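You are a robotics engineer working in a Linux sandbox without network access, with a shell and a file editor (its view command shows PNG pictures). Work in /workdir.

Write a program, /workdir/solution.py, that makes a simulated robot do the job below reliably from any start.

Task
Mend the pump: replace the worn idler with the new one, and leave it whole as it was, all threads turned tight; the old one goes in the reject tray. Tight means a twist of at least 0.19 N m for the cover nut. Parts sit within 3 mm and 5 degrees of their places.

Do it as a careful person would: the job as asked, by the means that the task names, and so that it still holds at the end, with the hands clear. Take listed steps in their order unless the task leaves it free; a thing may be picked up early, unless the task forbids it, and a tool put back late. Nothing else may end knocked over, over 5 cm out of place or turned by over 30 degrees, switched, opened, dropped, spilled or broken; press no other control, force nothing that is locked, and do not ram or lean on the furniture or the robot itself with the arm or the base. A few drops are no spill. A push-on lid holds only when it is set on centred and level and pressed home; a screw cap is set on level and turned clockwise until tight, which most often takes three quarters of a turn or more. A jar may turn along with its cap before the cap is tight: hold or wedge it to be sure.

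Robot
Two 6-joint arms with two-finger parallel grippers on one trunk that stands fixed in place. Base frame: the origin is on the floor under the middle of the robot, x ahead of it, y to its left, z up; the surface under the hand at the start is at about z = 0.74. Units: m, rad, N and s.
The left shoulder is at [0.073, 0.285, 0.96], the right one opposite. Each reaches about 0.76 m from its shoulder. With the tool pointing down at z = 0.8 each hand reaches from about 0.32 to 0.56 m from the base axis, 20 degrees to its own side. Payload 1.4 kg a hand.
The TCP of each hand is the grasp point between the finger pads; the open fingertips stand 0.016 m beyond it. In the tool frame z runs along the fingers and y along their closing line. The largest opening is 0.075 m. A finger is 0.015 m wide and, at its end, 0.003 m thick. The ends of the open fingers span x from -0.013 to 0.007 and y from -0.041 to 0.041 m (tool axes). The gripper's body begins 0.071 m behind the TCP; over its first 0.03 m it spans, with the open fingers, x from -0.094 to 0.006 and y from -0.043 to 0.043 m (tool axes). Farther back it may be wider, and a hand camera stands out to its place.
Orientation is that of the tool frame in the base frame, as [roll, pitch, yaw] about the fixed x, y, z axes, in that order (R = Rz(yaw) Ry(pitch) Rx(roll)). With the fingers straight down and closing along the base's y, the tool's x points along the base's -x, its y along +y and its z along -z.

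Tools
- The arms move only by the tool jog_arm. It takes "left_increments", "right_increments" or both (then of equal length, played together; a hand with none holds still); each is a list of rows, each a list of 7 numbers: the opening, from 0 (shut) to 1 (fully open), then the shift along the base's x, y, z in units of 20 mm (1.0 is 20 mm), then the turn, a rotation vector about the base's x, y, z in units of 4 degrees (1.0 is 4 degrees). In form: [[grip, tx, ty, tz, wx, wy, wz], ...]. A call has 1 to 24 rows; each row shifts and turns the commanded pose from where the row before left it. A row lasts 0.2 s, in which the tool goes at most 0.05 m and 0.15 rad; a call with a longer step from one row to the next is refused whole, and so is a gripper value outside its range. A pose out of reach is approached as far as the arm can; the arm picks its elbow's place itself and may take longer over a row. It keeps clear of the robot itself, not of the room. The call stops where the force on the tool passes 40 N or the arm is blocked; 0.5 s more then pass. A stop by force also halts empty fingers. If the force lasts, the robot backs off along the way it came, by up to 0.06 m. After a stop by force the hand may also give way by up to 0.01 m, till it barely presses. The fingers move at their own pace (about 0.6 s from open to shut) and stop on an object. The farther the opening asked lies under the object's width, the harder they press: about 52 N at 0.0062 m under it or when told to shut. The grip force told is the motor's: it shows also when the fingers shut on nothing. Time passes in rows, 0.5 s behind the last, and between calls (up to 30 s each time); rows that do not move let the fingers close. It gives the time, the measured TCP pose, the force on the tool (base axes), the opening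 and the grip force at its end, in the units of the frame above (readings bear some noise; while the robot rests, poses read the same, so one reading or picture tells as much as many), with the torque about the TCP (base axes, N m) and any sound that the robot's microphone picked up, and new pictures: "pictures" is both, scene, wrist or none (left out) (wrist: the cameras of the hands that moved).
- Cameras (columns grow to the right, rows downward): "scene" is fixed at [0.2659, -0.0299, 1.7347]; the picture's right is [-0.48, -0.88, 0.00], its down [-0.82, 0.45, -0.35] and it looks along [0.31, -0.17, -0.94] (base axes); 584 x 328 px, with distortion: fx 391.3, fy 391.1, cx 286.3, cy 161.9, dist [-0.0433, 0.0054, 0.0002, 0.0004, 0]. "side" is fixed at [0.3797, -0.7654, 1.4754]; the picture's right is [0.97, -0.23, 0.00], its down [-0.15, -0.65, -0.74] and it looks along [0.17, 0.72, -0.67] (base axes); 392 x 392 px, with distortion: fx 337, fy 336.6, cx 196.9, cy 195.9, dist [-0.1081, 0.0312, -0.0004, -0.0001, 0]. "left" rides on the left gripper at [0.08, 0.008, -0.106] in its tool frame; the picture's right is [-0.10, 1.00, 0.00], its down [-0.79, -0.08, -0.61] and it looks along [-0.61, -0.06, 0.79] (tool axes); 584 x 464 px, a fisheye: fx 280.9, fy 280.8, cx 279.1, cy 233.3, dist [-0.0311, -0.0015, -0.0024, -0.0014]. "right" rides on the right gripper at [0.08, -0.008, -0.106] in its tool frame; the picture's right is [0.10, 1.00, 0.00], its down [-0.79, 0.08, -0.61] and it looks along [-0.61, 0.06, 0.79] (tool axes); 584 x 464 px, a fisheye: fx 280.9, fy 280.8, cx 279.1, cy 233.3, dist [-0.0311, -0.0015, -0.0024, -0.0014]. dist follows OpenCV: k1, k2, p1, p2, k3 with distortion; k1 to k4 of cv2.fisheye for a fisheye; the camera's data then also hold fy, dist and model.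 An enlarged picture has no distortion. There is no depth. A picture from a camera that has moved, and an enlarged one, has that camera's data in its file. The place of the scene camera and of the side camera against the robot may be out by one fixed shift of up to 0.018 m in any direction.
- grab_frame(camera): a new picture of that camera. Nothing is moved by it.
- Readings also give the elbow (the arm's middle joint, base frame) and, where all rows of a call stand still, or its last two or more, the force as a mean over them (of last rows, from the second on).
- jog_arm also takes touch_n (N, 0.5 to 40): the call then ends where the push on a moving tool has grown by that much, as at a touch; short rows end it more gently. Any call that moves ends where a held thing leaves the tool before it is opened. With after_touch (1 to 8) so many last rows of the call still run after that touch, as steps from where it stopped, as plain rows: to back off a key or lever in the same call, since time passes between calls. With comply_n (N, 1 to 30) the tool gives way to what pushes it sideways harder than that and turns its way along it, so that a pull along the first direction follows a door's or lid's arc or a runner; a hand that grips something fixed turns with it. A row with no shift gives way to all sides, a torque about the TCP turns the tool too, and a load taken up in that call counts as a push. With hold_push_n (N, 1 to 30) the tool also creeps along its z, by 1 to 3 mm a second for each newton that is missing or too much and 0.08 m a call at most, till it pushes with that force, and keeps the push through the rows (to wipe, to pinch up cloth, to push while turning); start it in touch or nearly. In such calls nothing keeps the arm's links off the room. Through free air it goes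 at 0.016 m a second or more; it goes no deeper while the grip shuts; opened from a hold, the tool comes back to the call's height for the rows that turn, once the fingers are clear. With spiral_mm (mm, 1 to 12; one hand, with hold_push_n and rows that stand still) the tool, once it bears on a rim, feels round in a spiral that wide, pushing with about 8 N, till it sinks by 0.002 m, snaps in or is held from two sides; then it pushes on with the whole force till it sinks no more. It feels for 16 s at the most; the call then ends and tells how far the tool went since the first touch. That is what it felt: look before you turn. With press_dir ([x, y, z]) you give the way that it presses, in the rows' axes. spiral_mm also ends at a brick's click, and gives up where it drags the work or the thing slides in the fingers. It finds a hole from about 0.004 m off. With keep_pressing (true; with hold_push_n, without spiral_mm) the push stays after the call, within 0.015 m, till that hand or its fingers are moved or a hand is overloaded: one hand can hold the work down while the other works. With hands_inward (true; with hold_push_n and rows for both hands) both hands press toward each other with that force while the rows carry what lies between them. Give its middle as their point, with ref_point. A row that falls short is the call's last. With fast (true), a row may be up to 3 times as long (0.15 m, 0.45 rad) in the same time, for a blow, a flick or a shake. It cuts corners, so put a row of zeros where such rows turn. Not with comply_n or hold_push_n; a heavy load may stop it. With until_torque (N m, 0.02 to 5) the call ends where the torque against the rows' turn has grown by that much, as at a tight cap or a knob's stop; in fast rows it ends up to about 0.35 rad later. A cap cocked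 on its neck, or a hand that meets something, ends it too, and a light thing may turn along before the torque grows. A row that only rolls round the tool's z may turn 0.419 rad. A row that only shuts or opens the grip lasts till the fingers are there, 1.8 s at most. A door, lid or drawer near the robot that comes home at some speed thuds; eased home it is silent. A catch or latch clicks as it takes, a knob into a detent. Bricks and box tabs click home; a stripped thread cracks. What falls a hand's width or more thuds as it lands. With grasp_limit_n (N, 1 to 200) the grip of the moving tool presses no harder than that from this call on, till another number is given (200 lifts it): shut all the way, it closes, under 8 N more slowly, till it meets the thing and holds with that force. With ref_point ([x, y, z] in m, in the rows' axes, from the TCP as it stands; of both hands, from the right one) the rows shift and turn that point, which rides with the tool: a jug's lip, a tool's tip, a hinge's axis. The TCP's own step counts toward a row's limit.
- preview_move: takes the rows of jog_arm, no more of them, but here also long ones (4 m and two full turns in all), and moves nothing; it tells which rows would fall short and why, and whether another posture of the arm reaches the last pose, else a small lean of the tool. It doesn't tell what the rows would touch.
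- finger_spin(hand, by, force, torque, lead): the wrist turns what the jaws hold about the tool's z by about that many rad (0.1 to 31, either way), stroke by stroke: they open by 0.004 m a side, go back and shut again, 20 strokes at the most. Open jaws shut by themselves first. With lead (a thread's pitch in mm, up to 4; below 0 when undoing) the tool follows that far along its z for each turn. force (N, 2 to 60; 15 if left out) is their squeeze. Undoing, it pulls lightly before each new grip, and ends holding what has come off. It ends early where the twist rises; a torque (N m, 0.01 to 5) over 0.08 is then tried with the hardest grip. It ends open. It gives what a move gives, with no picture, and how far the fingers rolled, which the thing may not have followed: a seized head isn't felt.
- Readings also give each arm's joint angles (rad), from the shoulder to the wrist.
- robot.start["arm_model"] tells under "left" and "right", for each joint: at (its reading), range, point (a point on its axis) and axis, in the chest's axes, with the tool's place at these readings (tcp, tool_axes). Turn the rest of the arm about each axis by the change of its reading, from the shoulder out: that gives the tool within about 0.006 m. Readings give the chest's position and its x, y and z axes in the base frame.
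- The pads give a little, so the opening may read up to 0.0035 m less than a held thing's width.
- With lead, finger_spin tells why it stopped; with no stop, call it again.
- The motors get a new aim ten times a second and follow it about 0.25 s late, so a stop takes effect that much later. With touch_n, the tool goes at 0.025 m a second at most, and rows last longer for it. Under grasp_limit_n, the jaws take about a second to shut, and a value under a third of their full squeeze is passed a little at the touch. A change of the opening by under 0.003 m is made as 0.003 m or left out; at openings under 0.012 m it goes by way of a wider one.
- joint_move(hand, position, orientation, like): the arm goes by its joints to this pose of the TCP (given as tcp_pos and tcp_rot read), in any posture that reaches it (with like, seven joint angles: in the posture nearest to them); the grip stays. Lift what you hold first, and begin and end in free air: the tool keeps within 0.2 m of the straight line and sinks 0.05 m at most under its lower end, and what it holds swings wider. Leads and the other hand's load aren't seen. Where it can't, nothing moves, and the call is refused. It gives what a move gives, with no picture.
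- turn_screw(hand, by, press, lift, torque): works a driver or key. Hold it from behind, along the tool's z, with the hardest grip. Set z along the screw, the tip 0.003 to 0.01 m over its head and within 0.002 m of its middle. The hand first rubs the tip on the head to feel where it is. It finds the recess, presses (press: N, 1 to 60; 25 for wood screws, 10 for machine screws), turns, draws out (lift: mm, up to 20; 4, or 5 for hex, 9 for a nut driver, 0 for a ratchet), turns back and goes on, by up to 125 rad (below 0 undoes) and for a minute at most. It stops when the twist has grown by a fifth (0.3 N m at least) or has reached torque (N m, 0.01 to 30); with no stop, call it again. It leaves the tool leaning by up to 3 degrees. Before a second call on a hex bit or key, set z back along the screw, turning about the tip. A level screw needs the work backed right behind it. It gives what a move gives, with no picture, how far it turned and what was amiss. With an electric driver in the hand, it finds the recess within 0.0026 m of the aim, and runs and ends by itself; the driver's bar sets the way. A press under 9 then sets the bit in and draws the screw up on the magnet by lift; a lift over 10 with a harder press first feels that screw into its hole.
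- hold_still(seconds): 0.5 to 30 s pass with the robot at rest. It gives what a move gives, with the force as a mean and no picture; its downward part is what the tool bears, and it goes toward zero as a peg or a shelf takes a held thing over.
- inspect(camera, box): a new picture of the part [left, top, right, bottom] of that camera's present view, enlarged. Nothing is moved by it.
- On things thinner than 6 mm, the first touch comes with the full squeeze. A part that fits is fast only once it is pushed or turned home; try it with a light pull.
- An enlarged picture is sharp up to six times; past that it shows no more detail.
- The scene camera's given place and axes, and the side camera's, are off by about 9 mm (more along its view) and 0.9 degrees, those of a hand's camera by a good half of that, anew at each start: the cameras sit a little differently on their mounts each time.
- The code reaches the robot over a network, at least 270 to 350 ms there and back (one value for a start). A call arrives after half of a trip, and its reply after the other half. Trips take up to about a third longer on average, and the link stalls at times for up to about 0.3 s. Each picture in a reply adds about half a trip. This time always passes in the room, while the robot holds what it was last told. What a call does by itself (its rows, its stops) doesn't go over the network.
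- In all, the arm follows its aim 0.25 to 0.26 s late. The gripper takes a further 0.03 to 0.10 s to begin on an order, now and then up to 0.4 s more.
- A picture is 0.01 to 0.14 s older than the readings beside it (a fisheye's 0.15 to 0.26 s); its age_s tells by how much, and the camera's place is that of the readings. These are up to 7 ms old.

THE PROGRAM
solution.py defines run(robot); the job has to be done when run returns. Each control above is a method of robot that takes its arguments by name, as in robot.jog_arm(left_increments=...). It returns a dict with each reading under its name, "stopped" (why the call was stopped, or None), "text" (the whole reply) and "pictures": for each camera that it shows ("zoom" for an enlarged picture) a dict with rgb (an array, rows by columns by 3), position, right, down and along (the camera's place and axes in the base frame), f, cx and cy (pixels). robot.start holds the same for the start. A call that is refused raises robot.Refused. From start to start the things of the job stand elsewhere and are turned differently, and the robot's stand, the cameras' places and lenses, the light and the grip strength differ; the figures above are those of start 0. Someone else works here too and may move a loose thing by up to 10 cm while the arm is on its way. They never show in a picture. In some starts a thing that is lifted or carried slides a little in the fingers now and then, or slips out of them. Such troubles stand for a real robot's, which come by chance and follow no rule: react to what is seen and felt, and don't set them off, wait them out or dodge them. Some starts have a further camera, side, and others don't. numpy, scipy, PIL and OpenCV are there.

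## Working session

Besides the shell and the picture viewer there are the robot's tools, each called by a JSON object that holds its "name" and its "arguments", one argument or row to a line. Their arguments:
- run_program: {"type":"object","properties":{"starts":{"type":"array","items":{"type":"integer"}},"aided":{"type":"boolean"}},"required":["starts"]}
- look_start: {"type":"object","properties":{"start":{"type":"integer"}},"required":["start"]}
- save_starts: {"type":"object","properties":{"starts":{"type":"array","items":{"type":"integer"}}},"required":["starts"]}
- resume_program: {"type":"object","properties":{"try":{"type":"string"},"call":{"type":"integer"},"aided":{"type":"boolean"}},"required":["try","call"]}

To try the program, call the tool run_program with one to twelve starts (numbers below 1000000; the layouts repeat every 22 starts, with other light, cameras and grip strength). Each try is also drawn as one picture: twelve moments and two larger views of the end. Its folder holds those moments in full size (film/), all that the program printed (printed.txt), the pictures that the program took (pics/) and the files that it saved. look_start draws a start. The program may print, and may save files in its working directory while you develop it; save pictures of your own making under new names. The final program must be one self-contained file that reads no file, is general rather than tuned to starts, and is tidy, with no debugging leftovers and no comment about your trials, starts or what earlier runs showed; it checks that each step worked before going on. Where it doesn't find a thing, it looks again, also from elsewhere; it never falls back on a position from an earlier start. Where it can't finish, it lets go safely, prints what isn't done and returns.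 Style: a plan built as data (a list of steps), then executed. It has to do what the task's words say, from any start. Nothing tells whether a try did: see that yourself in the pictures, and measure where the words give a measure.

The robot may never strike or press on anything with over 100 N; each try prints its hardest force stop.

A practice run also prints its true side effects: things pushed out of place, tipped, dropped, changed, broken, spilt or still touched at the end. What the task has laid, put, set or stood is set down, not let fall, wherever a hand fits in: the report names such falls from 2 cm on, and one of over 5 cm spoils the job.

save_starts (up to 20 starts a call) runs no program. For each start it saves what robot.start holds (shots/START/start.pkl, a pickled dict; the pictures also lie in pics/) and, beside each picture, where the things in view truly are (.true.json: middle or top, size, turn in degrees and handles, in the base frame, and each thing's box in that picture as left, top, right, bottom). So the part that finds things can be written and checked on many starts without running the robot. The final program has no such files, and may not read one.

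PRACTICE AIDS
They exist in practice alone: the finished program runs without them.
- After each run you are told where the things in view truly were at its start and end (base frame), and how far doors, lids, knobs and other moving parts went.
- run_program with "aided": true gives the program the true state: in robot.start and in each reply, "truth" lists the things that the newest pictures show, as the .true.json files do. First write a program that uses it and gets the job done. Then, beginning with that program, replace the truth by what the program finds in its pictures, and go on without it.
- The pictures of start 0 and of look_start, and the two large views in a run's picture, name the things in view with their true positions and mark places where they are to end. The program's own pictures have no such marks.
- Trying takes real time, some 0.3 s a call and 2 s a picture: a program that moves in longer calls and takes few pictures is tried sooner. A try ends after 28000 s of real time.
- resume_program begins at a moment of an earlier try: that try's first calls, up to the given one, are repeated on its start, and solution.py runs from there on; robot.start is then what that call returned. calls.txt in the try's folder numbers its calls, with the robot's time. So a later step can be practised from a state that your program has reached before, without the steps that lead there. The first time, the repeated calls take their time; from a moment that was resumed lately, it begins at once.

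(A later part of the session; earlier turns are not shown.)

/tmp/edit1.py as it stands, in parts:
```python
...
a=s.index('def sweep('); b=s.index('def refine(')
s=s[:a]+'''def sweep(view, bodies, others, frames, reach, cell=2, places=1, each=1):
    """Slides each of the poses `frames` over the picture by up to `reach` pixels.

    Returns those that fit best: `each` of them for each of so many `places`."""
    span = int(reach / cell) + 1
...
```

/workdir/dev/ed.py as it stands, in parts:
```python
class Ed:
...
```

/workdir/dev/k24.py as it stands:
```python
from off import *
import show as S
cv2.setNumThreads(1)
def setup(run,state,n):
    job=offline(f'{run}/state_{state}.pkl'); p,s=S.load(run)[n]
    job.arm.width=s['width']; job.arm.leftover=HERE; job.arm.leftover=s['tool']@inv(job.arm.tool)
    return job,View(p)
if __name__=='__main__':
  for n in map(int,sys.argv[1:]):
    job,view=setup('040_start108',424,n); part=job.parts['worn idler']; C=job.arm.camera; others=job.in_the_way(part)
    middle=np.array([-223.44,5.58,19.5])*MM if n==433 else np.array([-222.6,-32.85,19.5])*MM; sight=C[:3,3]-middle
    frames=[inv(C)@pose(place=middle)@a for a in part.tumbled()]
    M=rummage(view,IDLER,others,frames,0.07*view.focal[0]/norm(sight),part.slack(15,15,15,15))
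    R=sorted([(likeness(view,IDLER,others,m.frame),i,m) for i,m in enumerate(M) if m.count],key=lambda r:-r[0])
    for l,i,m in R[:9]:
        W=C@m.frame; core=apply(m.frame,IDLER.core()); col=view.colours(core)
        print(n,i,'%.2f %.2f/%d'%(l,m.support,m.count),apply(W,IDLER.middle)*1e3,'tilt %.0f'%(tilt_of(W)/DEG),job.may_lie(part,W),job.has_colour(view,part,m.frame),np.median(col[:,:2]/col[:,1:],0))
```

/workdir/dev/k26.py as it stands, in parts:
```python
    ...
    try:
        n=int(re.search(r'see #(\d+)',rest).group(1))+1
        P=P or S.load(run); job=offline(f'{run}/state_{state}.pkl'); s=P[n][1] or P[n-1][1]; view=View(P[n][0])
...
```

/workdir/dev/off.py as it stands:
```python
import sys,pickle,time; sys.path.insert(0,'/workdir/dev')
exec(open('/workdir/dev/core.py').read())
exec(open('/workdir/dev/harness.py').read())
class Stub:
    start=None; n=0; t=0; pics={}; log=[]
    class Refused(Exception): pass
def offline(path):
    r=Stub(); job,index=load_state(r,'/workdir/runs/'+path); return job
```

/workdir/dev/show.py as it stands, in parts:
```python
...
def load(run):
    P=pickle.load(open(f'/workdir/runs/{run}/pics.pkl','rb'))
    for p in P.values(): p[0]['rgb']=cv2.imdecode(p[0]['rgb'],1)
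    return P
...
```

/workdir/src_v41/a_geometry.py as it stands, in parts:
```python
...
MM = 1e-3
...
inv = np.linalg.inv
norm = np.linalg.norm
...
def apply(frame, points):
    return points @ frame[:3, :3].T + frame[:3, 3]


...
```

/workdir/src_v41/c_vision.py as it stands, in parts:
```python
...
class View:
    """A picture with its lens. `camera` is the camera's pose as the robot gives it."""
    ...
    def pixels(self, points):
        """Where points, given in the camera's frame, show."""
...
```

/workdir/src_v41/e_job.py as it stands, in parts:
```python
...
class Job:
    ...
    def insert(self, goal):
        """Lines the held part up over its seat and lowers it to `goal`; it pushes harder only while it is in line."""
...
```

```bash
cd /workdir && cat src/d_arm.py
```

```text
# ---------------------------------------------------------------- the working arm

BENCH_Z = 0.74
JOINTS = [0, 1, 3, 4, 5, 6]
FULL_OPENING = 0.075
WIND_UP = np.array([0.011, -0.022, -0.028, 0.05, 0.025, 0.025])
ROW_SHIFT, ROW_TURN = 0.02, 4 * DEG
STILL = np.zeros(6)
HAND_SIDES, STAND_X = np.array([(40, 0, -160), (-60, 0, -20)]) * MM, np.array([0.212, 0.226])


def read_pose(reply, side):
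    return pose(Rotation.from_euler("xyz", reply[side + "_tcp_rot"]).as_matrix(), reply[side + "_tcp_pos"])


def pointing_down(lean):
    """The tool with its fingers down and its camera toward x, the wrist leaning toward the camera's side."""
    return pose(rot([np.pi, 0, 0]) @ rot([0, -lean, 0]))


def rows_for(step, opening, pace, turn=0.14):
    """Rows of jog_arm that make a step at up to `pace` metres and `turn` radians a row."""
    n = max(1, int(np.ceil(max(norm(step[:3]) / pace, norm(step[3:]) / turn))))
    grip = float(np.clip(opening / FULL_OPENING, 0, 1))
    return [[grip, *map(float, step[:3] / n / ROW_SHIFT), *map(float, step[3:] / n / ROW_TURN)]] * n


class Chain:
    """The right arm's kinematics in the base frame."""

    def __init__(self, start):
        model = start["arm_model"]["right"]
        chest = pose(np.array(start["chest axes"]).T, start["chest position"])
        self.zero, self.limits = np.array(model["at"])[JOINTS], np.array(model["range"])[JOINTS]
        self.points = apply(chest, np.array(model["point"])[JOINTS])
        axes = np.array(model["axis"])[JOINTS] @ chest[:3, :3].T
        self.axes = axes / norm(axes, axis=1, keepdims=True)
        self.tool = chest @ pose(Rotation.from_matrix(np.array(model["tool_axes"]).T).as_matrix(), model["tcp"])

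    def forward(self, angles):
        """The tool's pose and its Jacobian."""
        frame, points, axes = HERE, [], []
        for point, axis, angle in zip(self.points, self.axes, angles - self.zero):
            points.append(apply(frame, point))
            axes.append(frame[:3, :3] @ axis)
            turn = rot(axis * angle)
            frame = frame @ pose(turn, point - turn @ point)
        frame = frame @ self.tool
        return frame, np.vstack([np.cross(axes, frame[:3, 3] - np.array(points)).T, np.array(axes).T])

    def heading(self, point):
        """The direction from the shoulder to a point."""
        return np.arctan2(point[1] - self.points[0, 1], point[0] - self.points[0, 0])

    def roll(self, tool):
        """About how far the wrist is rolled at a pose."""
        return wrap(np.pi + self.heading(tool[:3, 3]) - yaw_of(tool))

    def inverse(self, target):
        """The joint angles that put the tool at a pose, or None."""
        angles = np.array([self.heading(target[:3, 3]), 0.7, 1.3, 1.1, 1.57, self.roll(target)])
        for _ in range(14):
            frame, jacobian = self.forward(angles)
            error = gap(frame, target)
            if norm(error) < 2e-5:
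                return angles
            step = np.linalg.solve(jacobian.T @ jacobian + 1e-6 * np.eye(6), jacobian.T @ error)
            angles = angles + step * min(1, 0.6 / norm(step))
        return None


class Arm:
    """The right arm, moved in the pump's frame.

    Its joints are not quite where they are read and its camera is not quite where it is said to be. Each sighting
    of the pump improves an estimate of these errors, and what is left over corrects the moves that follow."""

    SPREAD = np.r_[np.array([0.5, 0.7, 0.7, 3, 3, 3]) * DEG, 0.05, 0.05, 0.02, 0.3]

    def __init__(self, robot):
        self.robot, self.chain = robot, Chain(robot.start)
        self.lens = View(robot.start["pictures"]["right"])
        self.opening = FULL_OPENING
        self.errors, self.first_guess = np.zeros(10), raised(HERE, BENCH_Z)
        self.sightings, self.leftover = [], HERE
        self.note(robot.start)
        self.mount = self.told_mount = inv(self.read) @ self.lens.camera

    def note(self, reply):
        self.reply, self.read = reply, read_pose(reply, "right")
        self.angles = np.array(reply["right_joint angles"])[JOINTS]
        self.width = reply["right_gripper_width"]

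    def pump(self, errors=None):
        """The pump's pose in the base frame."""
        errors = self.errors if errors is None else errors
        return moved(self.first_guess, np.r_[errors[6:9], 0, 0, errors[9]])

    def model(self, read, angles, errors):
        bent = self.chain.forward(angles + errors[:6])[0] @ inv(self.chain.forward(angles)[0])
        return inv(self.pump(errors)) @ bent @ read

    @property
    def tool(self):
        """The tool's true pose in the pump's frame."""
        return self.leftover @ self.model(self.read, self.angles, self.errors)

    @property
    def camera(self):
        return self.tool @ self.mount

    def sighted(self, tool):
        """Takes in the tool's pose as a picture of the pump shows it."""
        self.sightings = [s for s in self.sightings if abs(s[1] - self.angles).max() > 0.15][-9:]
        self.sightings.append((self.read, self.angles, tool))
        noise = np.repeat([1 * MM, 0.25 * DEG], 3)

        def misfit(errors):
            return np.concatenate([gap(self.model(read, angles, errors), seen) / noise
                                   for read, angles, seen in self.sightings] + [errors / self.SPREAD])

        now = misfit(self.errors)
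        jacobian = np.stack([(misfit(self.errors + 1e-5 * e) - now) / 1e-5 for e in np.eye(10)], 1)
        self.errors = self.errors - np.linalg.lstsq(jacobian, now, rcond=None)[0]
        self.leftover = tool @ inv(self.model(self.read, self.angles, self.errors))

    def in_base(self, tool):
        return self.pump() @ inv(self.leftover) @ tool

    def room(self, tool):
        """How far, in radians, the joints stay from their ends at a pose, and the hand from the robot's stand."""
        target = self.in_base(tool)
        angles = self.chain.inverse(target)
        if angles is None:
            return -1.0
        angles, (low, high) = angles - self.errors[:6], self.chain.limits.T
        stand = (apply(target, HAND_SIDES)[:, 0] - STAND_X).min()
        return min((angles - low).min(), (high - angles).min(), angles[2] - 0.45, 3 * stand)

    def within_reach(self, tool):
        """A pose, drawn toward the shoulder as far as the arm needs to take it."""
        inward = apply(inv(self.in_base(HERE)), self.chain.points[0]) - tool[:3, 3]
        step = np.r_[inward[:2] / norm(inward[:2]), 0, 0, 0, 0] * 5 * MM
        for _ in range(12 if norm(inward[:2]) > 0.4 else 0):
            if self.room(tool) < 0.01:
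                tool = moved(tool, step)
        return tool

    def joints_for(self, tool):
        """The joint readings at which the tool truly has a pose."""
        angles = self.chain.inverse(self.in_base(tool))
        if angles is None:
            raise Trouble("a pose is out of reach")
        return angles - self.errors[:6]

    def vantage(self, heading):
        """A pose from which the camera overlooks the bench in a direction from the shoulder."""
        place = np.r_[self.chain.points[0, :2] + 0.35 * np.array([np.cos(heading), np.sin(heading)]), BENCH_Z + 0.2]
        return inv(self.in_base(HERE)) @ pose(rot([0, 0, heading + np.pi]), place) @ pointing_down(-3 * DEG)

    def rows(self, path, pace, turn=0.14):
        """The rows that lead through a list of joint angles."""
        poses = [self.chain.forward(angles)[0] for angles in path]
        return [row for a, b in zip(poses, poses[1:]) for row in rows_for(gap(a, b), self.opening, pace, turn)]

    def play(self, rows, **options):
        """Runs rows; tells why they were stopped, if they were."""
        for first in range(0, len(rows), 24):
            self.note(self.robot.jog_arm(right_increments=rows[first:first + 24], **options))
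            if self.reply["stopped"]:
                break
        return self.reply["stopped"]

    def go(self, *tools, pace=0.025, **options):
        """Moves through some poses. If the tool is held back on the way, the arm stops pushing."""
        stopped = self.play(self.rows([self.angles, *map(self.joints_for, tools)], pace), **options)
        if not stopped and norm(gap(self.tool, tools[-1])[:3]) > 16 * MM:
            self.trace([tools[-1], self.tool])
            return "something is in its way"
        return stopped

    def trace(self, tools, turn=0.14, **options):
        """Moves as from the first of these poses to the last, however far the tool stands off the first."""
        return self.play(self.rows([self.joints_for(tool) for tool in tools], 0.01, turn), **options)

    def arc(self, start, end):
        """Poses that lead from one to another by way of the joints, at an even change of height."""
        first, last = self.joints_for(start), self.joints_for(end)
        path, frame = [], inv(self.in_base(HERE))
        for share in np.linspace(0, 1, int(abs(last - first).max() / 0.2) + 2)[1:]:
            tool = frame @ self.chain.forward(first + share * (last - first) + self.errors[:6])[0]
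            path.append(raised(tool, start[2, 3] + share * (end[2, 3] - start[2, 3]) - tool[2, 3]))
        return path

    def settle(self, tool):
        """Comes down on a pose, each joint from the same side, so that their lag and play are always the same."""
        goal, rest = self.joints_for(tool), rows_for(STILL, self.opening, 1)
        wound, near = goal + WIND_UP, goal + WIND_UP / 4
        return self.play(self.rows([self.angles, wound], 0.015) + rest + self.rows([wound, near], 0.004)
                         + self.rows([near, goal], 0.001) + rest)

    def grip(self, opening, **options):
        self.opening = opening
        self.play(rows_for(STILL, opening, 1), **options)

    def can_see(self, point):
        """Whether a point is near the camera and well within its picture."""
        point = apply(inv(self.camera), point)
        return norm(point) < 0.46 and point[2] > 0.62 * norm(point) and self.lens.shows(self.lens.pixels(point))

    def look(self, points, needed=None):
        """An enlarged picture of some points, given in the camera's frame; it leaves out none of those `needed`."""
        points = points if needed is None else np.vstack([points, needed])
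        pixels = self.lens.pixels(points)
        low, high = pixels.min(0), pixels.max(0)
        least = 55 * MM * self.lens.focal[0] / norm(points.mean(0))
        half = min(max((high - low).max() / 2 + 8, least), 170)
        middle = (low + high) / 2
        if needed is not None:
            pixels = self.lens.pixels(needed)
            middle = np.clip(middle, pixels.max(0) - half + 8, pixels.min(0) + half - 8)
        middle = np.clip(middle, half, self.lens.size - half)
        box = [int(v) for v in (*(middle - half), *(middle + half))]
        return self.taken(self.robot.inspect(camera="right", box=box)["pictures"]["zoom"])

    def look_round(self):
        return self.taken(self.robot.grab_frame(camera="right")["pictures"]["right"])

    def taken(self, picture):
        """A picture as a view. Its camera's place is steadier than the tool's reading, and stands in for it."""
        view = View(picture)
        self.told_mount = moved(self.told_mount, 0.1 * gap(self.told_mount, inv(self.read) @ view.camera))
        self.read = view.camera @ inv(self.told_mount)
        return view

    def calibrate(self):
        """Finds the camera's place on the hand from the outline of the open fingers; tells whether it did."""
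        hand = Hand(self.width)
        body, frame = [(hand, HERE)], inv(self.told_mount)
        view = self.look(apply(frame, hand.points))
        sight = frame[:3, 3] / norm(frame[:3, 3])
        frames = [pose(frame[:3, :3], frame[:3, 3] + sight * d * MM) for d in range(-18, 19, 3)]
        start = pose(frame[:3, :3], sweep(view, body, [], frames, 50)[0][:3, 3])
        match = refine(view, body, [], start, [0.01] * 3 + [0.1 * DEG] * 3, reaches=(6, 4, 3, 2, 1.5, 1.2))
        if match.support > 0.75:
            self.mount = inv(match.frame)
        return match.support > 0.75
```

```bash
cd /workdir/dev && cat > /tmp/ed2.py <<'EOF'
import sys; sys.path.insert(0,'/workdir/dev')
from ed import *
with Ed('e_job.py') as e:
    e('''        return all(low < np.median(ratio) < high for (low, high), ratio in zip(part.colour, (red / green, green / blue)))
''','''        ratios = np.median(red / green), np.median(green / blue)
        return all(low < ratio < high for (low, high), ratio in zip(part.colour, ratios))
''')
EOF
python3 /tmp/ed2.py; cd /workdir; python3 dev/build.py; awk 'length>120{print FILENAME": "FNR}' solution.py; grep -n ' $' solution.py | head; python3 - <<'EOF'
import ast,re,collections
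s=open('/workdir/solution.py').read(); t=ast.parse(s)
words=collections.Counter(re.findall(r'\w+',s))
names=set()
for n in ast.walk(t):
    if isinstance(n,(ast.FunctionDef,ast.ClassDef)): names.add(n.name)
    if isinstance(n,ast.Name) and isinstance(n.ctx,ast.Store): names.add(n.id)
    if isinstance(n,ast.Attribute) and isinstance(n.ctx,ast.Store): names.add(n.attr)
print('once:',[n for n in names if words[n]<2])
for f in ast.walk(t):
    if isinstance(f,ast.FunctionDef):
        st={n.id for n in ast.walk(f) if isinstance(n,ast.Name) and isinstance(n.ctx,ast.Store)}|{a.arg for a in f.args.args}
        ld={n.id for n in ast.walk(f) if isinstance(n,ast.Name) and isinstance(n.ctx,ast.Load)}
        if st-ld-{'_','self'}: print(f.name,st-ld-{'_','self'})
print(re.findall(r'\n\n\n\n+.*',s)); print([l for l in s.split('\n') if 'print(' in l or 'open(' in l])
EOF
wc solution.py; cp solution.py solution_clean_042.py
```

```text
once: []
holds {'margin'}
[]
['                print(f"Setback: {trouble}.")', '            print(f"Stopped, as {reason}. Not done: {\', \'.join(left)}.")', '    print("The pump is mended.")']
 1866 11702 93337 solution.py
```

{"name": "run_program", "arguments": {
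  "starts": [1000,1001,1002,1003,1004,1005,1006,1007,1008,1009,1010,1011]
}}

```text
start 1000: the program ran to its end; ended at 1692 s after 856 calls; force stops 0; side effects: none; picture: runs/042_start1000/film.png
truly, at the start (base frame, m): idler middle [0.598, -0.296, 0.76], turned -17.0 degrees; pump cover middle [0.47, -0.2, 0.792], turned -90.0 degrees; pump pulley middle [0.47, -0.182, 0.83], turned -90.0 degrees; cover nut middle [0.47, -0.142, 0.806], turned -90.0 degrees; cover nut middle [0.47, -0.258, 0.806], turned -90.0 degrees; worn idler middle [0.471, -0.218, 0.784], turned 75.0 degrees; pump scrap top [0.418, -0.061, 0.744], turned -149.0 degrees; reject tray middle [0.418, -0.061, 0.754], turned -149.0 degrees; safety goggles middle [0.625, -0.46, 0.777], turned -102.0 degrees
truly, at the end (base frame, m): driving gear middle [0.47, -0.182, 0.801], turned -90.0 degrees; idler middle [0.47, -0.218, 0.784], turned 76.0 degrees; pump cover middle [0.47, -0.2, 0.792], turned -90.0 degrees; pump pulley middle [0.47, -0.182, 0.83], turned -92.0 degrees; cover nut middle [0.47, -0.142, 0.806], turned -49.0 degrees; cover nut middle [0.47, -0.258, 0.806], turned 81.0 degrees; worn idler middle [0.417, -0.063, 0.764], turned 15.0 degrees; pump scrap top [0.418, -0.061, 0.744], turned -149.0 degrees; reject tray middle [0.418, -0.061, 0.754], turned -149.0 degrees; safety goggles middle [0.625, -0.46, 0.777], turned -102.0 degrees; rubber mallet middle [0.655, 0.13, 0.769], turned -86.0 degrees
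Setback: the cover does not come off.
The pump is mended.

start 1001: the program ran to its end; ended at 1684 s after 857 calls; force stops 0; side effects: none; picture: runs/042_start1001/film.png
truly, at the start (base frame, m): idler middle [0.47, -0.4, 0.76], turned 87.0 degrees; pump cover middle [0.47, -0.2, 0.792], turned -90.0 degrees; pump pulley middle [0.47, -0.182, 0.83], turned -90.0 degrees; cover nut middle [0.47, -0.142, 0.806], turned -90.0 degrees; cover nut middle [0.47, -0.258, 0.806], turned -90.0 degrees; worn idler middle [0.471, -0.219, 0.784], turned 75.0 degrees; pump scrap top [0.495, 0.07, 0.744], turned -87.0 degrees; reject tray middle [0.495, 0.07, 0.754], turned -87.0 degrees; safety goggles middle [0.625, -0.46, 0.777], turned -102.0 degrees
truly, at the end (base frame, m): driving gear middle [0.47, -0.182, 0.801], turned -89.0 degrees; idler middle [0.47, -0.218, 0.784], turned 14.0 degrees; pump cover middle [0.47, -0.2, 0.792], turned -90.0 degrees; pump pulley middle [0.47, -0.182, 0.83], turned -92.0 degrees; cover nut middle [0.47, -0.142, 0.806], turned -43.0 degrees; cover nut middle [0.47, -0.258, 0.806], turned 58.0 degrees; worn idler middle [0.483, 0.043, 0.764], turned 32.0 degrees; pump scrap top [0.495, 0.07, 0.744], turned -87.0 degrees; reject tray middle [0.495, 0.07, 0.754], turned -87.0 degrees; safety goggles middle [0.625, -0.46, 0.777], turned -102.0 degrees; rubber mallet middle [0.655, 0.13, 0.769], turned -86.0 degrees
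Setback: the cover left the fingers.
Setback: the first nut left the fingers.
The pump is mended.

start 1002: the program ran to its end; ended at 1678 s after 817 calls; force stops 0; side effects: none; picture: runs/042_start1002/film.png
truly, at the start (base frame, m): idler middle [0.511, -0.377, 0.76], turned 40.0 degrees; pump cover middle [0.52, -0.2, 0.792], turned -90.0 degrees; pump pulley middle [0.52, -0.182, 0.83], turned -90.0 degrees; cover nut middle [0.52, -0.142, 0.806], turned -90.0 degrees; cover nut middle [0.52, -0.258, 0.806], turned -90.0 degrees; worn idler middle [0.521, -0.219, 0.784], turned 75.0 degrees; pump scrap top [0.545, 0.07, 0.744], turned -87.0 degrees; reject tray middle [0.545, 0.07, 0.754], turned -87.0 degrees
truly, at the end (base frame, m): driving gear middle [0.52, -0.182, 0.801], turned -90.0 degrees; idler middle [0.52, -0.218, 0.784], turned -15.0 degrees; pump cover middle [0.52, -0.2, 0.792], turned -90.0 degrees; pump pulley middle [0.52, -0.182, 0.83], turned -90.0 degrees; cover nut middle [0.52, -0.142, 0.806], turned -37.0 degrees; cover nut middle [0.52, -0.258, 0.806], turned 82.0 degrees; worn idler middle [0.54, 0.065, 0.764], turned 31.0 degrees; pump scrap top [0.545, 0.07, 0.744], turned -87.0 degrees; reject tray middle [0.545, 0.07, 0.754], turned -87.0 degrees; safety goggles middle [0.675, -0.46, 0.777], turned -102.0 degrees; rubber mallet middle [0.705, 0.13, 0.769], turned -86.0 degrees
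Setback: the first nut is not where it was.
The pump is mended.

start 1003: the program ran to its end; ended at 1710 s after 841 calls; force stops 0; side effects: none; picture: runs/042_start1003/film.png
truly, at the start (base frame, m): idler middle [0.368, -0.258, 0.76], turned -89.0 degrees; pump cover middle [0.52, -0.15, 0.792], turned -90.0 degrees; pump pulley middle [0.52, -0.132, 0.83], turned -90.0 degrees; cover nut middle [0.52, -0.092, 0.806], turned -90.0 degrees; cover nut middle [0.52, -0.208, 0.806], turned -90.0 degrees; worn idler middle [0.521, -0.169, 0.784], turned 75.0 degrees; pump scrap top [0.545, 0.12, 0.744], turned -87.0 degrees; reject tray middle [0.545, 0.12, 0.754], turned -87.0 degrees
truly, at the end (base frame, m): driving gear middle [0.52, -0.132, 0.801], turned -90.0 degrees; idler middle [0.52, -0.168, 0.784], turned -166.0 degrees; pump cover middle [0.52, -0.15, 0.792], turned -90.0 degrees; pump pulley middle [0.52, -0.132, 0.83], turned -92.0 degrees; cover nut middle [0.52, -0.092, 0.806], turned -18.0 degrees; cover nut middle [0.52, -0.208, 0.806], turned 63.0 degrees; worn idler middle [0.541, 0.118, 0.764], turned 30.0 degrees; pump scrap top [0.545, 0.12, 0.744], turned -87.0 degrees; safety goggles middle [0.675, -0.41, 0.777], turned -102.0 degrees; reject tray middle [0.545, 0.12, 0.754], turned -87.0 degrees
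The pump is mended.

start 1004: the program ran to its end; ended at 1709 s after 879 calls; force stops 0; side effects: none; picture: runs/042_start1004/film.png
truly, at the start (base frame, m): driving gear middle [0.52, -0.132, 0.801], turned -90.0 degrees; idler middle [0.443, -0.12, 0.76], turned -45.0 degrees; pump cover middle [0.52, -0.15, 0.792], turned -90.0 degrees; pump pulley middle [0.52, -0.132, 0.83], turned -90.0 degrees; cover nut middle [0.52, -0.092, 0.806], turned -90.0 degrees; cover nut middle [0.52, -0.208, 0.806], turned -90.0 degrees; worn idler middle [0.521, -0.169, 0.784], turned 75.0 degrees; pump scrap top [0.545, 0.12, 0.744], turned -87.0 degrees; reject tray middle [0.545, 0.12, 0.754], turned -87.0 degrees; safety goggles middle [0.675, -0.41, 0.777], turned -102.0 degrees
truly, at the end (base frame, m): driving gear middle [0.52, -0.132, 0.801], turned -90.0 degrees; idler middle [0.52, -0.168, 0.784], turned -165.0 degrees; pump cover middle [0.52, -0.15, 0.792], turned -90.0 degrees; pump pulley middle [0.52, -0.132, 0.83], turned -92.0 degrees; cover nut middle [0.52, -0.092, 0.806], turned -26.0 degrees; cover nut middle [0.52, -0.208, 0.806], turned 54.0 degrees; worn idler middle [0.54, 0.115, 0.764], turned 34.0 degrees; pump scrap top [0.545, 0.12, 0.744], turned -87.0 degrees; safety goggles middle [0.675, -0.41, 0.777], turned -102.0 degrees; reject tray middle [0.545, 0.12, 0.754], turned -87.0 degrees
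Setback: the pulley is not where it was.
The pump is mended.

start 1005: the program ran to its end; ended at 1612 s after 772 calls; force stops 0; side effects: none; picture: runs/042_start1005/film.png
truly, at the start (base frame, m): idler middle [0.442, -0.043, 0.76], turned -131.0 degrees; pump cover middle [0.47, -0.2, 0.792], turned -90.0 degrees; pump pulley middle [0.47, -0.182, 0.83], turned -90.0 degrees; cover nut middle [0.47, -0.142, 0.806], turned -90.0 degrees; cover nut middle [0.47, -0.258, 0.806], turned -90.0 degrees; worn idler middle [0.471, -0.219, 0.784], turned 75.0 degrees; pump scrap top [0.495, 0.07, 0.744], turned -87.0 degrees; reject tray middle [0.495, 0.07, 0.754], turned -87.0 degrees; safety goggles middle [0.625, -0.46, 0.777], turned -102.0 degrees
truly, at the end (base frame, m): driving gear middle [0.47, -0.182, 0.801], turned -93.0 degrees; idler middle [0.47, -0.218, 0.784], turned 109.0 degrees; pump cover middle [0.47, -0.2, 0.792], turned -90.0 degrees; pump pulley middle [0.47, -0.182, 0.83], turned -95.0 degrees; cover nut middle [0.47, -0.142, 0.806], turned -34.0 degrees; cover nut middle [0.47, -0.258, 0.806], turned 61.0 degrees; worn idler middle [0.48, 0.042, 0.764], turned 30.0 degrees; pump scrap top [0.495, 0.07, 0.744], turned -87.0 degrees; safety goggles middle [0.625, -0.46, 0.777], turned -102.0 degrees; reject tray middle [0.495, 0.07, 0.754], turned -87.0 degrees; rubber mallet middle [0.655, 0.13, 0.769], turned -86.0 degrees
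The pump is mended.

start 1006: the program ran to its end; ended at 1563 s after 780 calls; force stops 0; side effects: none; picture: runs/042_start1006/film.png
truly, at the start (base frame, m): idler middle [0.436, -0.321, 0.76], turned 103.0 degrees; pump cover middle [0.47, -0.2, 0.792], turned -90.0 degrees; pump pulley middle [0.47, -0.182, 0.83], turned -90.0 degrees; cover nut middle [0.47, -0.142, 0.806], turned -90.0 degrees; cover nut middle [0.47, -0.258, 0.806], turned -90.0 degrees; worn idler middle [0.471, -0.219, 0.784], turned 75.0 degrees; pump scrap top [0.495, 0.07, 0.744], turned -87.0 degrees; reject tray middle [0.495, 0.07, 0.754], turned -87.0 degrees; rubber mallet middle [0.655, 0.13, 0.769], turned -86.0 degrees
truly, at the end (base frame, m): driving gear middle [0.47, -0.182, 0.801], turned -90.0 degrees; idler middle [0.47, -0.218, 0.784], turned 45.0 degrees; pump cover middle [0.47, -0.2, 0.792], turned -90.0 degrees; pump pulley middle [0.47, -0.182, 0.83], turned -92.0 degrees; cover nut middle [0.47, -0.142, 0.806], turned -49.0 degrees; cover nut middle [0.47, -0.258, 0.806], turned 61.0 degrees; worn idler middle [0.488, 0.044, 0.764], turned 33.0 degrees; pump scrap top [0.495, 0.07, 0.744], turned -87.0 degrees; safety goggles middle [0.625, -0.46, 0.777], turned -102.0 degrees; reject tray middle [0.495, 0.07, 0.754], turned -87.0 degrees; rubber mallet middle [0.655, 0.13, 0.769], turned -86.0 degrees
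The pump is mended.

start 1007: the program ran to its end; ended at 1547 s after 797 calls; force stops 0; side effects: none; picture: runs/042_start1007/film.png
truly, at the start (base frame, m): idler middle [0.357, -0.205, 0.76], turned -94.0 degrees; pump cover middle [0.47, -0.2, 0.792], turned -90.0 degrees; pump pulley middle [0.47, -0.182, 0.83], turned -90.0 degrees; cover nut middle [0.47, -0.142, 0.806], turned -90.0 degrees; cover nut middle [0.47, -0.258, 0.806], turned -90.0 degrees; worn idler middle [0.471, -0.219, 0.784], turned 75.0 degrees; pump scrap top [0.458, -0.06, 0.744], turned -173.0 degrees; reject tray middle [0.458, -0.06, 0.754], turned -173.0 degrees; safety goggles middle [0.625, -0.46, 0.777], turned -102.0 degrees; rubber mallet middle [0.655, 0.13, 0.769], turned -86.0 degrees
truly, at the end (base frame, m): driving gear middle [0.47, -0.182, 0.801], turned -91.0 degrees; idler middle [0.47, -0.218, 0.784], turned 165.0 degrees; pump cover middle [0.47, -0.2, 0.792], turned -90.0 degrees; pump pulley middle [0.47, -0.182, 0.83], turned -94.0 degrees; cover nut middle [0.47, -0.142, 0.806], turned -38.0 degrees; cover nut middle [0.47, -0.258, 0.806], turned 64.0 degrees; worn idler middle [0.454, -0.065, 0.764], turned 180.0 degrees; pump scrap top [0.458, -0.06, 0.744], turned -173.0 degrees; reject tray middle [0.458, -0.06, 0.754], turned -173.0 degrees; safety goggles middle [0.625, -0.46, 0.777], turned -102.0 degrees; rubber mallet middle [0.655, 0.13, 0.769], turned -86.0 degrees
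The pump is mended.

start 1008: the program ran to its end; ended at 1736 s after 877 calls; force stops 0; side effects: none; picture: runs/042_start1008/film.png
truly, at the start (base frame, m): driving gear middle [0.47, -0.132, 0.801], turned -90.0 degrees; idler middle [0.368, -0.266, 0.76], turned -170.0 degrees; pump cover middle [0.47, -0.15, 0.792], turned -90.0 degrees; pump pulley middle [0.47, -0.132, 0.83], turned -90.0 degrees; cover nut middle [0.47, -0.092, 0.806], turned -90.0 degrees; cover nut middle [0.47, -0.208, 0.806], turned -90.0 degrees; worn idler middle [0.471, -0.169, 0.784], turned 75.0 degrees; pump scrap top [0.495, 0.12, 0.744], turned -87.0 degrees; reject tray middle [0.495, 0.12, 0.754], turned -87.0 degrees; safety goggles middle [0.625, -0.41, 0.777], turned -102.0 degrees
truly, at the end (base frame, m): driving gear middle [0.47, -0.132, 0.801], turned -91.0 degrees; idler middle [0.47, -0.168, 0.784], turned 105.0 degrees; pump cover middle [0.47, -0.15, 0.792], turned -90.0 degrees; pump pulley middle [0.47, -0.132, 0.83], turned -92.0 degrees; cover nut middle [0.47, -0.092, 0.806], turned -33.0 degrees; cover nut middle [0.47, -0.208, 0.806], turned 52.0 degrees; worn idler middle [0.492, 0.094, 0.764], turned 30.0 degrees; pump scrap top [0.495, 0.12, 0.744], turned -87.0 degrees; safety goggles middle [0.625, -0.41, 0.777], turned -102.0 degrees; reject tray middle [0.495, 0.12, 0.754], turned -87.0 degrees; rubber mallet middle [0.655, 0.18, 0.769], turned -86.0 degrees
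Setback: the pulley left the fingers.
Setback: the new idler left the fingers.
Setback: the new idler is not down on its seat.
The pump is mended.

start 1009: the program ran to its end; ended at 1606 s after 778 calls; force stops 0; side effects: none; picture: runs/042_start1009/film.png
truly, at the start (base frame, m): idler middle [0.334, -0.199, 0.76], turned -78.0 degrees; pump cover middle [0.47, -0.2, 0.792], turned -90.0 degrees; pump pulley middle [0.47, -0.182, 0.83], turned -90.0 degrees; cover nut middle [0.47, -0.142, 0.806], turned -90.0 degrees; cover nut middle [0.47, -0.258, 0.806], turned -90.0 degrees; worn idler middle [0.471, -0.219, 0.784], turned 75.0 degrees; pump scrap top [0.495, 0.07, 0.744], turned -87.0 degrees; reject tray middle [0.495, 0.07, 0.754], turned -87.0 degrees; safety goggles middle [0.625, -0.46, 0.777], turned -102.0 degrees
truly, at the end (base frame, m): driving gear middle [0.47, -0.182, 0.801], turned -90.0 degrees; idler middle [0.47, -0.218, 0.784], turned -165.0 degrees; pump cover middle [0.47, -0.2, 0.792], turned -90.0 degrees; pump pulley middle [0.47, -0.182, 0.83], turned -94.0 degrees; cover nut middle [0.47, -0.142, 0.806], turned -45.0 degrees; cover nut middle [0.47, -0.258, 0.806], turned 60.0 degrees; worn idler middle [0.492, 0.044, 0.764], turned 30.0 degrees; pump scrap top [0.495, 0.07, 0.744], turned -87.0 degrees; safety goggles middle [0.625, -0.46, 0.777], turned -102.0 degrees; reject tray middle [0.495, 0.07, 0.754], turned -87.0 degrees; rubber mallet middle [0.655, 0.13, 0.769], turned -86.0 degrees
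The pump is mended.

start 1010: the program ran to its end; ended at 1691 s after 848 calls; force stops 0; side effects: none; picture: runs/042_start1010/film.png
truly, at the start (base frame, m): driving gear middle [0.52, -0.132, 0.801], turned -90.0 degrees; idler middle [0.605, -0.212, 0.76], turned 38.0 degrees; pump cover middle [0.52, -0.15, 0.792], turned -90.0 degrees; pump pulley middle [0.52, -0.132, 0.83], turned -90.0 degrees; cover nut middle [0.52, -0.092, 0.806], turned -90.0 degrees; cover nut middle [0.52, -0.208, 0.806], turned -90.0 degrees; worn idler middle [0.521, -0.169, 0.784], turned 75.0 degrees; pump scrap top [0.545, 0.12, 0.744], turned -87.0 degrees; reject tray middle [0.545, 0.12, 0.754], turned -87.0 degrees; safety goggles middle [0.675, -0.41, 0.777], turned -102.0 degrees
truly, at the end (base frame, m): driving gear middle [0.52, -0.132, 0.801], turned -90.0 degrees; idler middle [0.52, -0.168, 0.784], turned 105.0 degrees; pump cover middle [0.52, -0.15, 0.792], turned -90.0 degrees; pump pulley middle [0.52, -0.132, 0.83], turned -91.0 degrees; cover nut middle [0.52, -0.092, 0.806], turned -28.0 degrees; cover nut middle [0.52, -0.208, 0.806], turned 53.0 degrees; worn idler middle [0.555, 0.12, 0.764], turned 175.0 degrees; pump scrap top [0.545, 0.12, 0.744], turned -87.0 degrees; safety goggles middle [0.675, -0.41, 0.777], turned -102.0 degrees; reject tray middle [0.545, 0.12, 0.754], turned -87.0 degrees
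The pump is mended.

start 1011: the program ran to its end; ended at 1628 s after 819 calls; force stops 0; side effects: none; picture: runs/042_start1011/film.png
truly, at the start (base frame, m): idler middle [0.33, -0.304, 0.76], turned -177.0 degrees; pump cover middle [0.47, -0.25, 0.792], turned -90.0 degrees; pump pulley middle [0.47, -0.232, 0.83], turned -90.0 degrees; cover nut middle [0.47, -0.192, 0.806], turned -90.0 degrees; cover nut middle [0.47, -0.308, 0.806], turned -90.0 degrees; worn idler middle [0.471, -0.269, 0.784], turned 75.0 degrees; pump scrap top [0.495, 0.02, 0.744], turned -87.0 degrees; reject tray middle [0.495, 0.02, 0.754], turned -87.0 degrees; safety goggles middle [0.625, -0.51, 0.777], turned -102.0 degrees
truly, at the end (base frame, m): driving gear middle [0.47, -0.232, 0.801], turned -90.0 degrees; idler middle [0.47, -0.268, 0.784], turned 104.0 degrees; pump cover middle [0.47, -0.25, 0.792], turned -90.0 degrees; pump pulley middle [0.47, -0.232, 0.83], turned -90.0 degrees; cover nut middle [0.47, -0.192, 0.806], turned -25.0 degrees; cover nut middle [0.47, -0.308, 0.806], turned 53.0 degrees; worn idler middle [0.495, 0.018, 0.764], turned 15.0 degrees; pump scrap top [0.495, 0.02, 0.744], turned -87.0 degrees; reject tray middle [0.495, 0.02, 0.754], turned -87.0 degrees; rubber mallet middle [0.655, 0.08, 0.769], turned -86.0 degrees; safety goggles middle [0.625, -0.51, 0.777], turned -102.0 degrees
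Setback: the cover left the fingers.
The pump is mended.
```

View /workdir/runs/042_start1005/film.png

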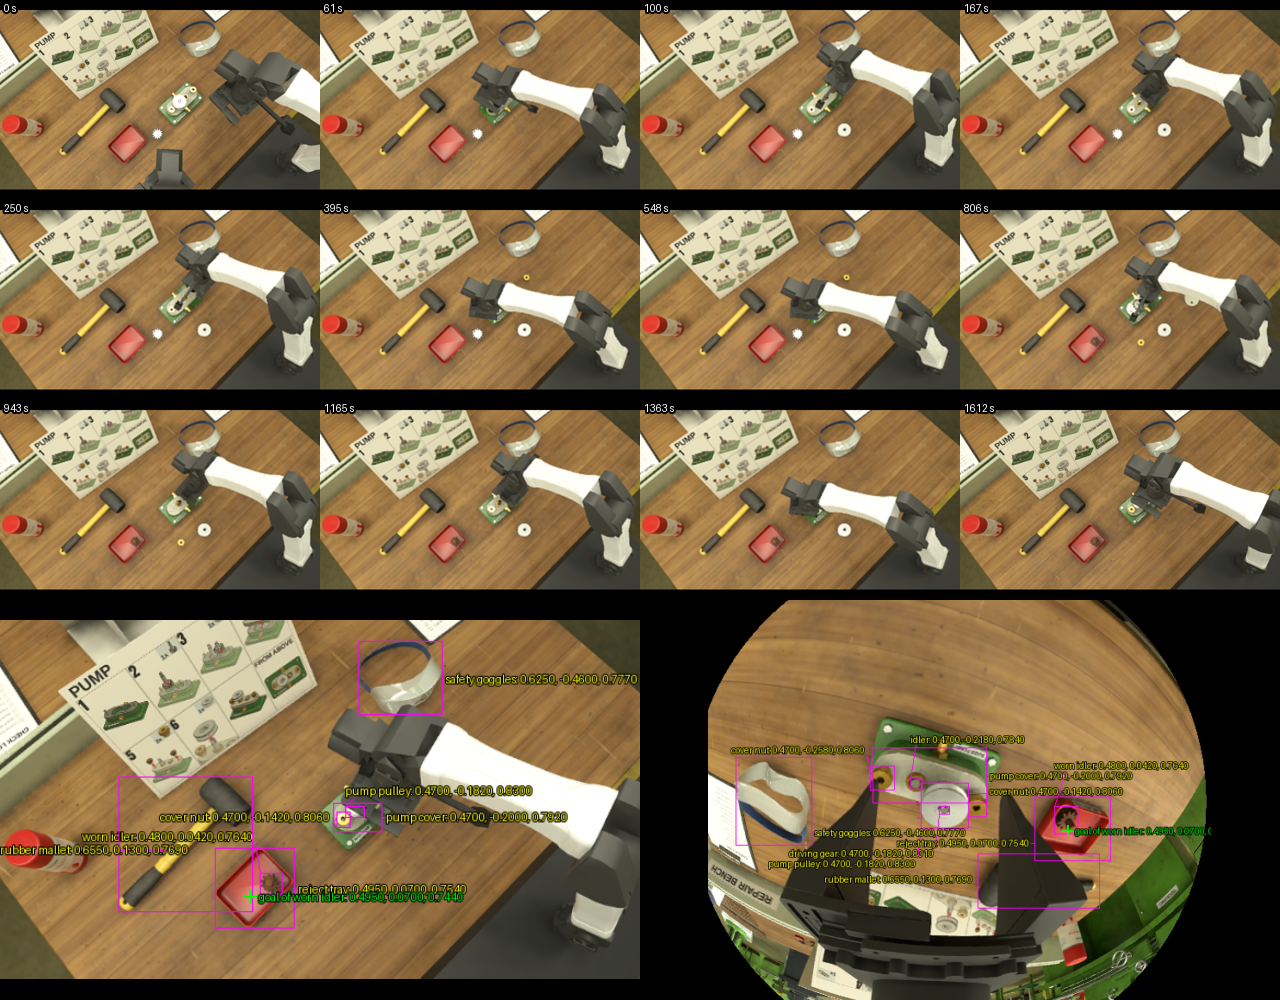

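```bash
cd /workdir && cmp solution.py solution_clean_042.py && echo same && cp -r src src_v42 && cd dev && cat > k27.py <<'EOF'
import pickle,glob,re
for run in sorted(glob.glob('/workdir/runs/040_*')+glob.glob('/workdir/runs/037_*')+glob.glob('/workdir/runs/036_*')+glob.glob('/workdir/runs/035_*')+glob.glob('/workdir/runs/033_*')):
    try: log=open(run+'/log.txt').read()
    except: continue
    if 'FINISHED' not in log or '===== 17' not in log or '===== 3 ' not in log: continue
    L=pickle.load(open(run+'/log.pkl','rb'))
    steps=[(int(a),int(b)) for a,b in re.findall(r'===== (\d+) .*? #(\d+)',log)]
    def step(n): return max(a for a,b in steps if b<n)
    def series(name):
        out=[]
        for n,_,_,r in L:
            for t in r.get('truth',[]):
                if t['name']==name:
                    y=round([v for k,v in t.items() if 'turn' in k or 'yaw' in k][0]+90)
                    if not out or out[-1][2]!=y: out.append((step(n),n,y))
        return out
    g=series('driving gear'); p=series('pump pulley')
    tail=log[log.index('===== 17'):]
    ex=re.findall(r'examine #(\d+) pulley True.*r\[ *\S+ +\S+ +(\S+) *\]',tail)
    tr=lambda n:[y for s,m,y in p if m<=int(n)][-1]
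    dr=re.findall(r'^drive .*r\[ *\S+ +\S+ +(\S+) *\]',log,re.M)
    print(run[-12:],'gear',[(s,y) for s,n,y in g][-6:],'read',dr,'keyway err',[round((float(y)-tr(n)+180)%360-180,1) for n,y in ex][-4:],'pulley',[y for s,n,y in p if s>=17][-5:])
EOF
python3 k27.py
```

```text
same
/033_start27 gear [(1, 0)] read ['0.04', '-0.01', '-1.74'] keyway err [1.3, 0.3, 1.3, 0.5] pulley [-3, -2, -3, -2]
/033_start31 gear [(1, 0)] read ['0.24', '0.09', '-1.97'] keyway err [0.9, 0.6, 0.1, 1.4] pulley [-5, -3, -4, -3, -4]
/033_start34 gear [(1, 0)] read ['-0.29', '-0.48', '0.63'] keyway err [1.2, 0.9, 0.8, 1.8] pulley [-1, 0, -1]
/033_start35 gear [(1, 0)] read ['0.42', '0.32', '-2.91'] keyway err [0.5, 0.6, 0.3, 0.7] pulley [-3, -5, -3, -4]
/033_start41 gear [(1, 0)] read ['0.08', '0.06', '-1.07'] keyway err [-1.1, -0.3, 0.0] pulley [0, -2, -1]
/036_start56 gear [(1, 0), (11, 3)] read ['0.38', '0.39', '-0.49'] keyway err [-0.2, -0.2, -0.4, -0.1] pulley [-1, -46, -49, -1, 0]
/036_start57 gear [(1, 0)] read ['-0.19', '-0.4', '-1.7'] keyway err [1.0, 0.9, 1.7] pulley [-2, -4, -3]
/036_start59 gear [(1, 0), (9, 1), (17, -1)] read ['0.14', '0.8', '-2.75'] keyway err [1.3, 1.2, 2.6] pulley [-4, -6, -4]
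/036_start60 gear [(1, 0), (6, 1), (17, -1), (17, 0)] read ['0.61', '0.59', '-2.66'] keyway err [1.0, 0.3, 0.4] pulley [-2, -4, -2, -3]
/036_start62 gear [(1, 0), (17, -1)] read ['-0.05', '-0.12', '-2.98'] keyway err [0.8, 1.1, 0.8, 0.9] pulley [-1, -3, -5, -4]
/036_start63 gear [(1, 0), (11, -1), (17, -2)] read ['0.19', '-0.03', '-3.94'] keyway err [1.1, 0.1, 1.2, 0.9] pulley [-4, -6, -5]
/036_start64 gear [(0, 0)] read ['-0.22', '-0.31', '-1.95'] keyway err [2.5, 0.8, 0.6, 0.9] pulley [-2, -5, -3, -2, -3]
/036_start65 gear [(0, 0), (17, -1)] read ['0.19', '-0.05', '-3.52'] keyway err [1.3, 0.2, 1.1] pulley [-3, -5, -4]
/037_start68 gear [(0, 0)] read ['-0.22', '0.07', '-0.17'] keyway err [0.4, 1.0, 0.4, 0.1] pulley [0]
/037_start69 gear [(1, 0)] read ['-0.28', '-0.41', '-1.35'] keyway err [0.7, 1.2, 1.3] pulley [-3, -2]
/037_start70 gear [(2, 0), (17, -1)] read ['0.27', '0.36', '-3.62'] keyway err [1.2, 1.3, 1.3, 1.7] pulley [14, -4, -6, -5]
/037_start72 gear [(0, 0)] read ['0.11', '0.1', '-3.93'] keyway err [0.9, 0.5, 0.4] pulley [-5, -4]
/037_start73 gear [(2, 0), (7, -1), (9, -3), (17, -4)] read ['-1.51', '-3.', '-5.53'] keyway err [1.4, 1.8, 1.6, 2.6] pulley [-8, -7, -8]
/037_start77 gear [(1, 0), (17, -1)] read ['-0.16', '-0.2', '-2.21'] keyway err [0.8, 1.1, 0.9] pulley [-2, -4, -3, -2, -3]
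/037_start78 gear [(1, 0)] read ['0.31', '0.37', '-1.38'] keyway err [0.4, 1.9, 0.6] pulley [-2, -1, -2]
/037_start79 gear [(1, 0), (7, -1), (17, -2)] read ['-1.28', '-1.31', '-5.16'] keyway err [1.3, 1.7, 1.2, 1.3] pulley [-5, -7, -5, -6, -5]
/037_start80 gear [(1, 0), (17, -1)] read ['-0.24', '-0.19', '-2.63'] keyway err [1.3, 1.3, 1.6, 1.5] pulley [-3, -4, -3, -4, -3]
040_start100 gear [(1, 0), (6, 1)] read ['0.61', '0.58', '-0.41'] keyway err [1.2, 1.1, 0.9, 1.1] pulley [-1, -2, -1]
040_start101 gear [(1, 0), (6, -1)] read ['-0.59', '-0.69', '-1.46'] keyway err [0.1, 0.7, 1.0, 0.8] pulley [0, 2, -2, -4, -3]
040_start102 gear [(1, 0)] read ['0.15', '0.05', '-3.12'] keyway err [0.7, 1.1, 1.1] pulley [-4, -5, -4]
040_start103 gear [(1, 0)] read ['0.14', '0.38', '0.09'] keyway err [0.7, 1.1, 0.7, 0.9] pulley [0, -2, -1]
040_start104 gear [(1, 0), (17, -2)] read ['-0.42', '-0.48', '-3.64'] keyway err [0.4, 0.7, 0.1] pulley [-4, -3, -4, -3]
040_start106 gear [(1, 0)] read ['0.37', '0.12', '-2.16'] keyway err [0.6, 1.1, 0.8, 1.0] pulley [-2, -4, -2, -3, -2]
040_start110 gear [(1, 0), (17, -1)] read ['0.4', '0.26', '-2.81'] keyway err [0.7, 0.8, 0.7, 0.9] pulley [-3]
040_start111 gear [(2, 0), (17, -1)] read ['-0.', '0.', '-0.35'] keyway err [1.3, 1.9, 0.4, -0.8] pulley [-4, -2, 0, 1, 0]
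040_start127 gear [(1, 0)] read ['0.3', '0.06', '-2.21'] keyway err [0.6, 1.3, 1.3, 1.1] pulley [-3]
040_start129 gear [(1, 0)] read ['0.43', '-0.09', '-2.92'] keyway err [-8.8, 0.7, 1.4, 0.7] pulley [-2, -4, -3]
040_start131 gear [(0, 0), (9, 2), (17, 0)] read ['0.57', '1.91', '-1.44'] keyway err [0.9, 0.5, 1.6] pulley [-2, -4, -3]
```

```bash
cd /workdir/dev && cat > k28.py <<'EOF'
from k24 import *
import re,glob
cases=[]
for run in sorted(glob.glob('/workdir/runs/040_*')+glob.glob('/workdir/runs/037_*')+glob.glob('/workdir/runs/036_*')):
    log=open(run+'/log.txt').read(); run=run.split('/')[-1]
    if 'FINISHED' not in log or '===== 17' not in log: continue
    seg=log[log.index('===== 16'):log.index('===== 17')]
    n=int(re.findall(r'see #(\d+)',seg)[-1]); dr=[float(x) for x in re.findall(r'^drive .*r\[ *\S+ +\S+ +(\S+) *\]',log,re.M)]
    p,s=S.load(run)[n]; cases.append((run,p,s['tool']@s['mount'],dr))
    S.load.cache_clear() if hasattr(S.load,'cache_clear') else None
pickle.dump(cases,open('keycases.pkl','wb'))
ims=[]
for run,p,C,dr in cases[:24]:
    v=View(p); c=v.pixels(apply(inv(C),np.array([-18+4,0,90])*MM)); h=int(13*MM*v.focal[0]/norm(C[:3,3]-[-.018,0,.09]))
    im=cv2.getRectSubPix(v.rgb,(2*h,2*h),tuple(map(float,c))); im=cv2.resize(im,(260,260),interpolation=cv2.INTER_CUBIC)
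    cv2.putText(im,'%s %.1f az%.0f'%(run[9:],dr[2]-dr[1],np.degrees(np.arctan2(C[1,3],C[0,3]+.018))),(3,14),0,.5,(0,255,255)); ims.append(im)
print(len(cases),h,C[:3,3])
cv2.imwrite('m1.png',np.vstack([np.hstack(ims[i:i+6]) for i in range(0,24,6)])[...,::-1])
EOF
python3 k28.py
```

```text
28 34 [ 0.08 -0.03  0.23]
```

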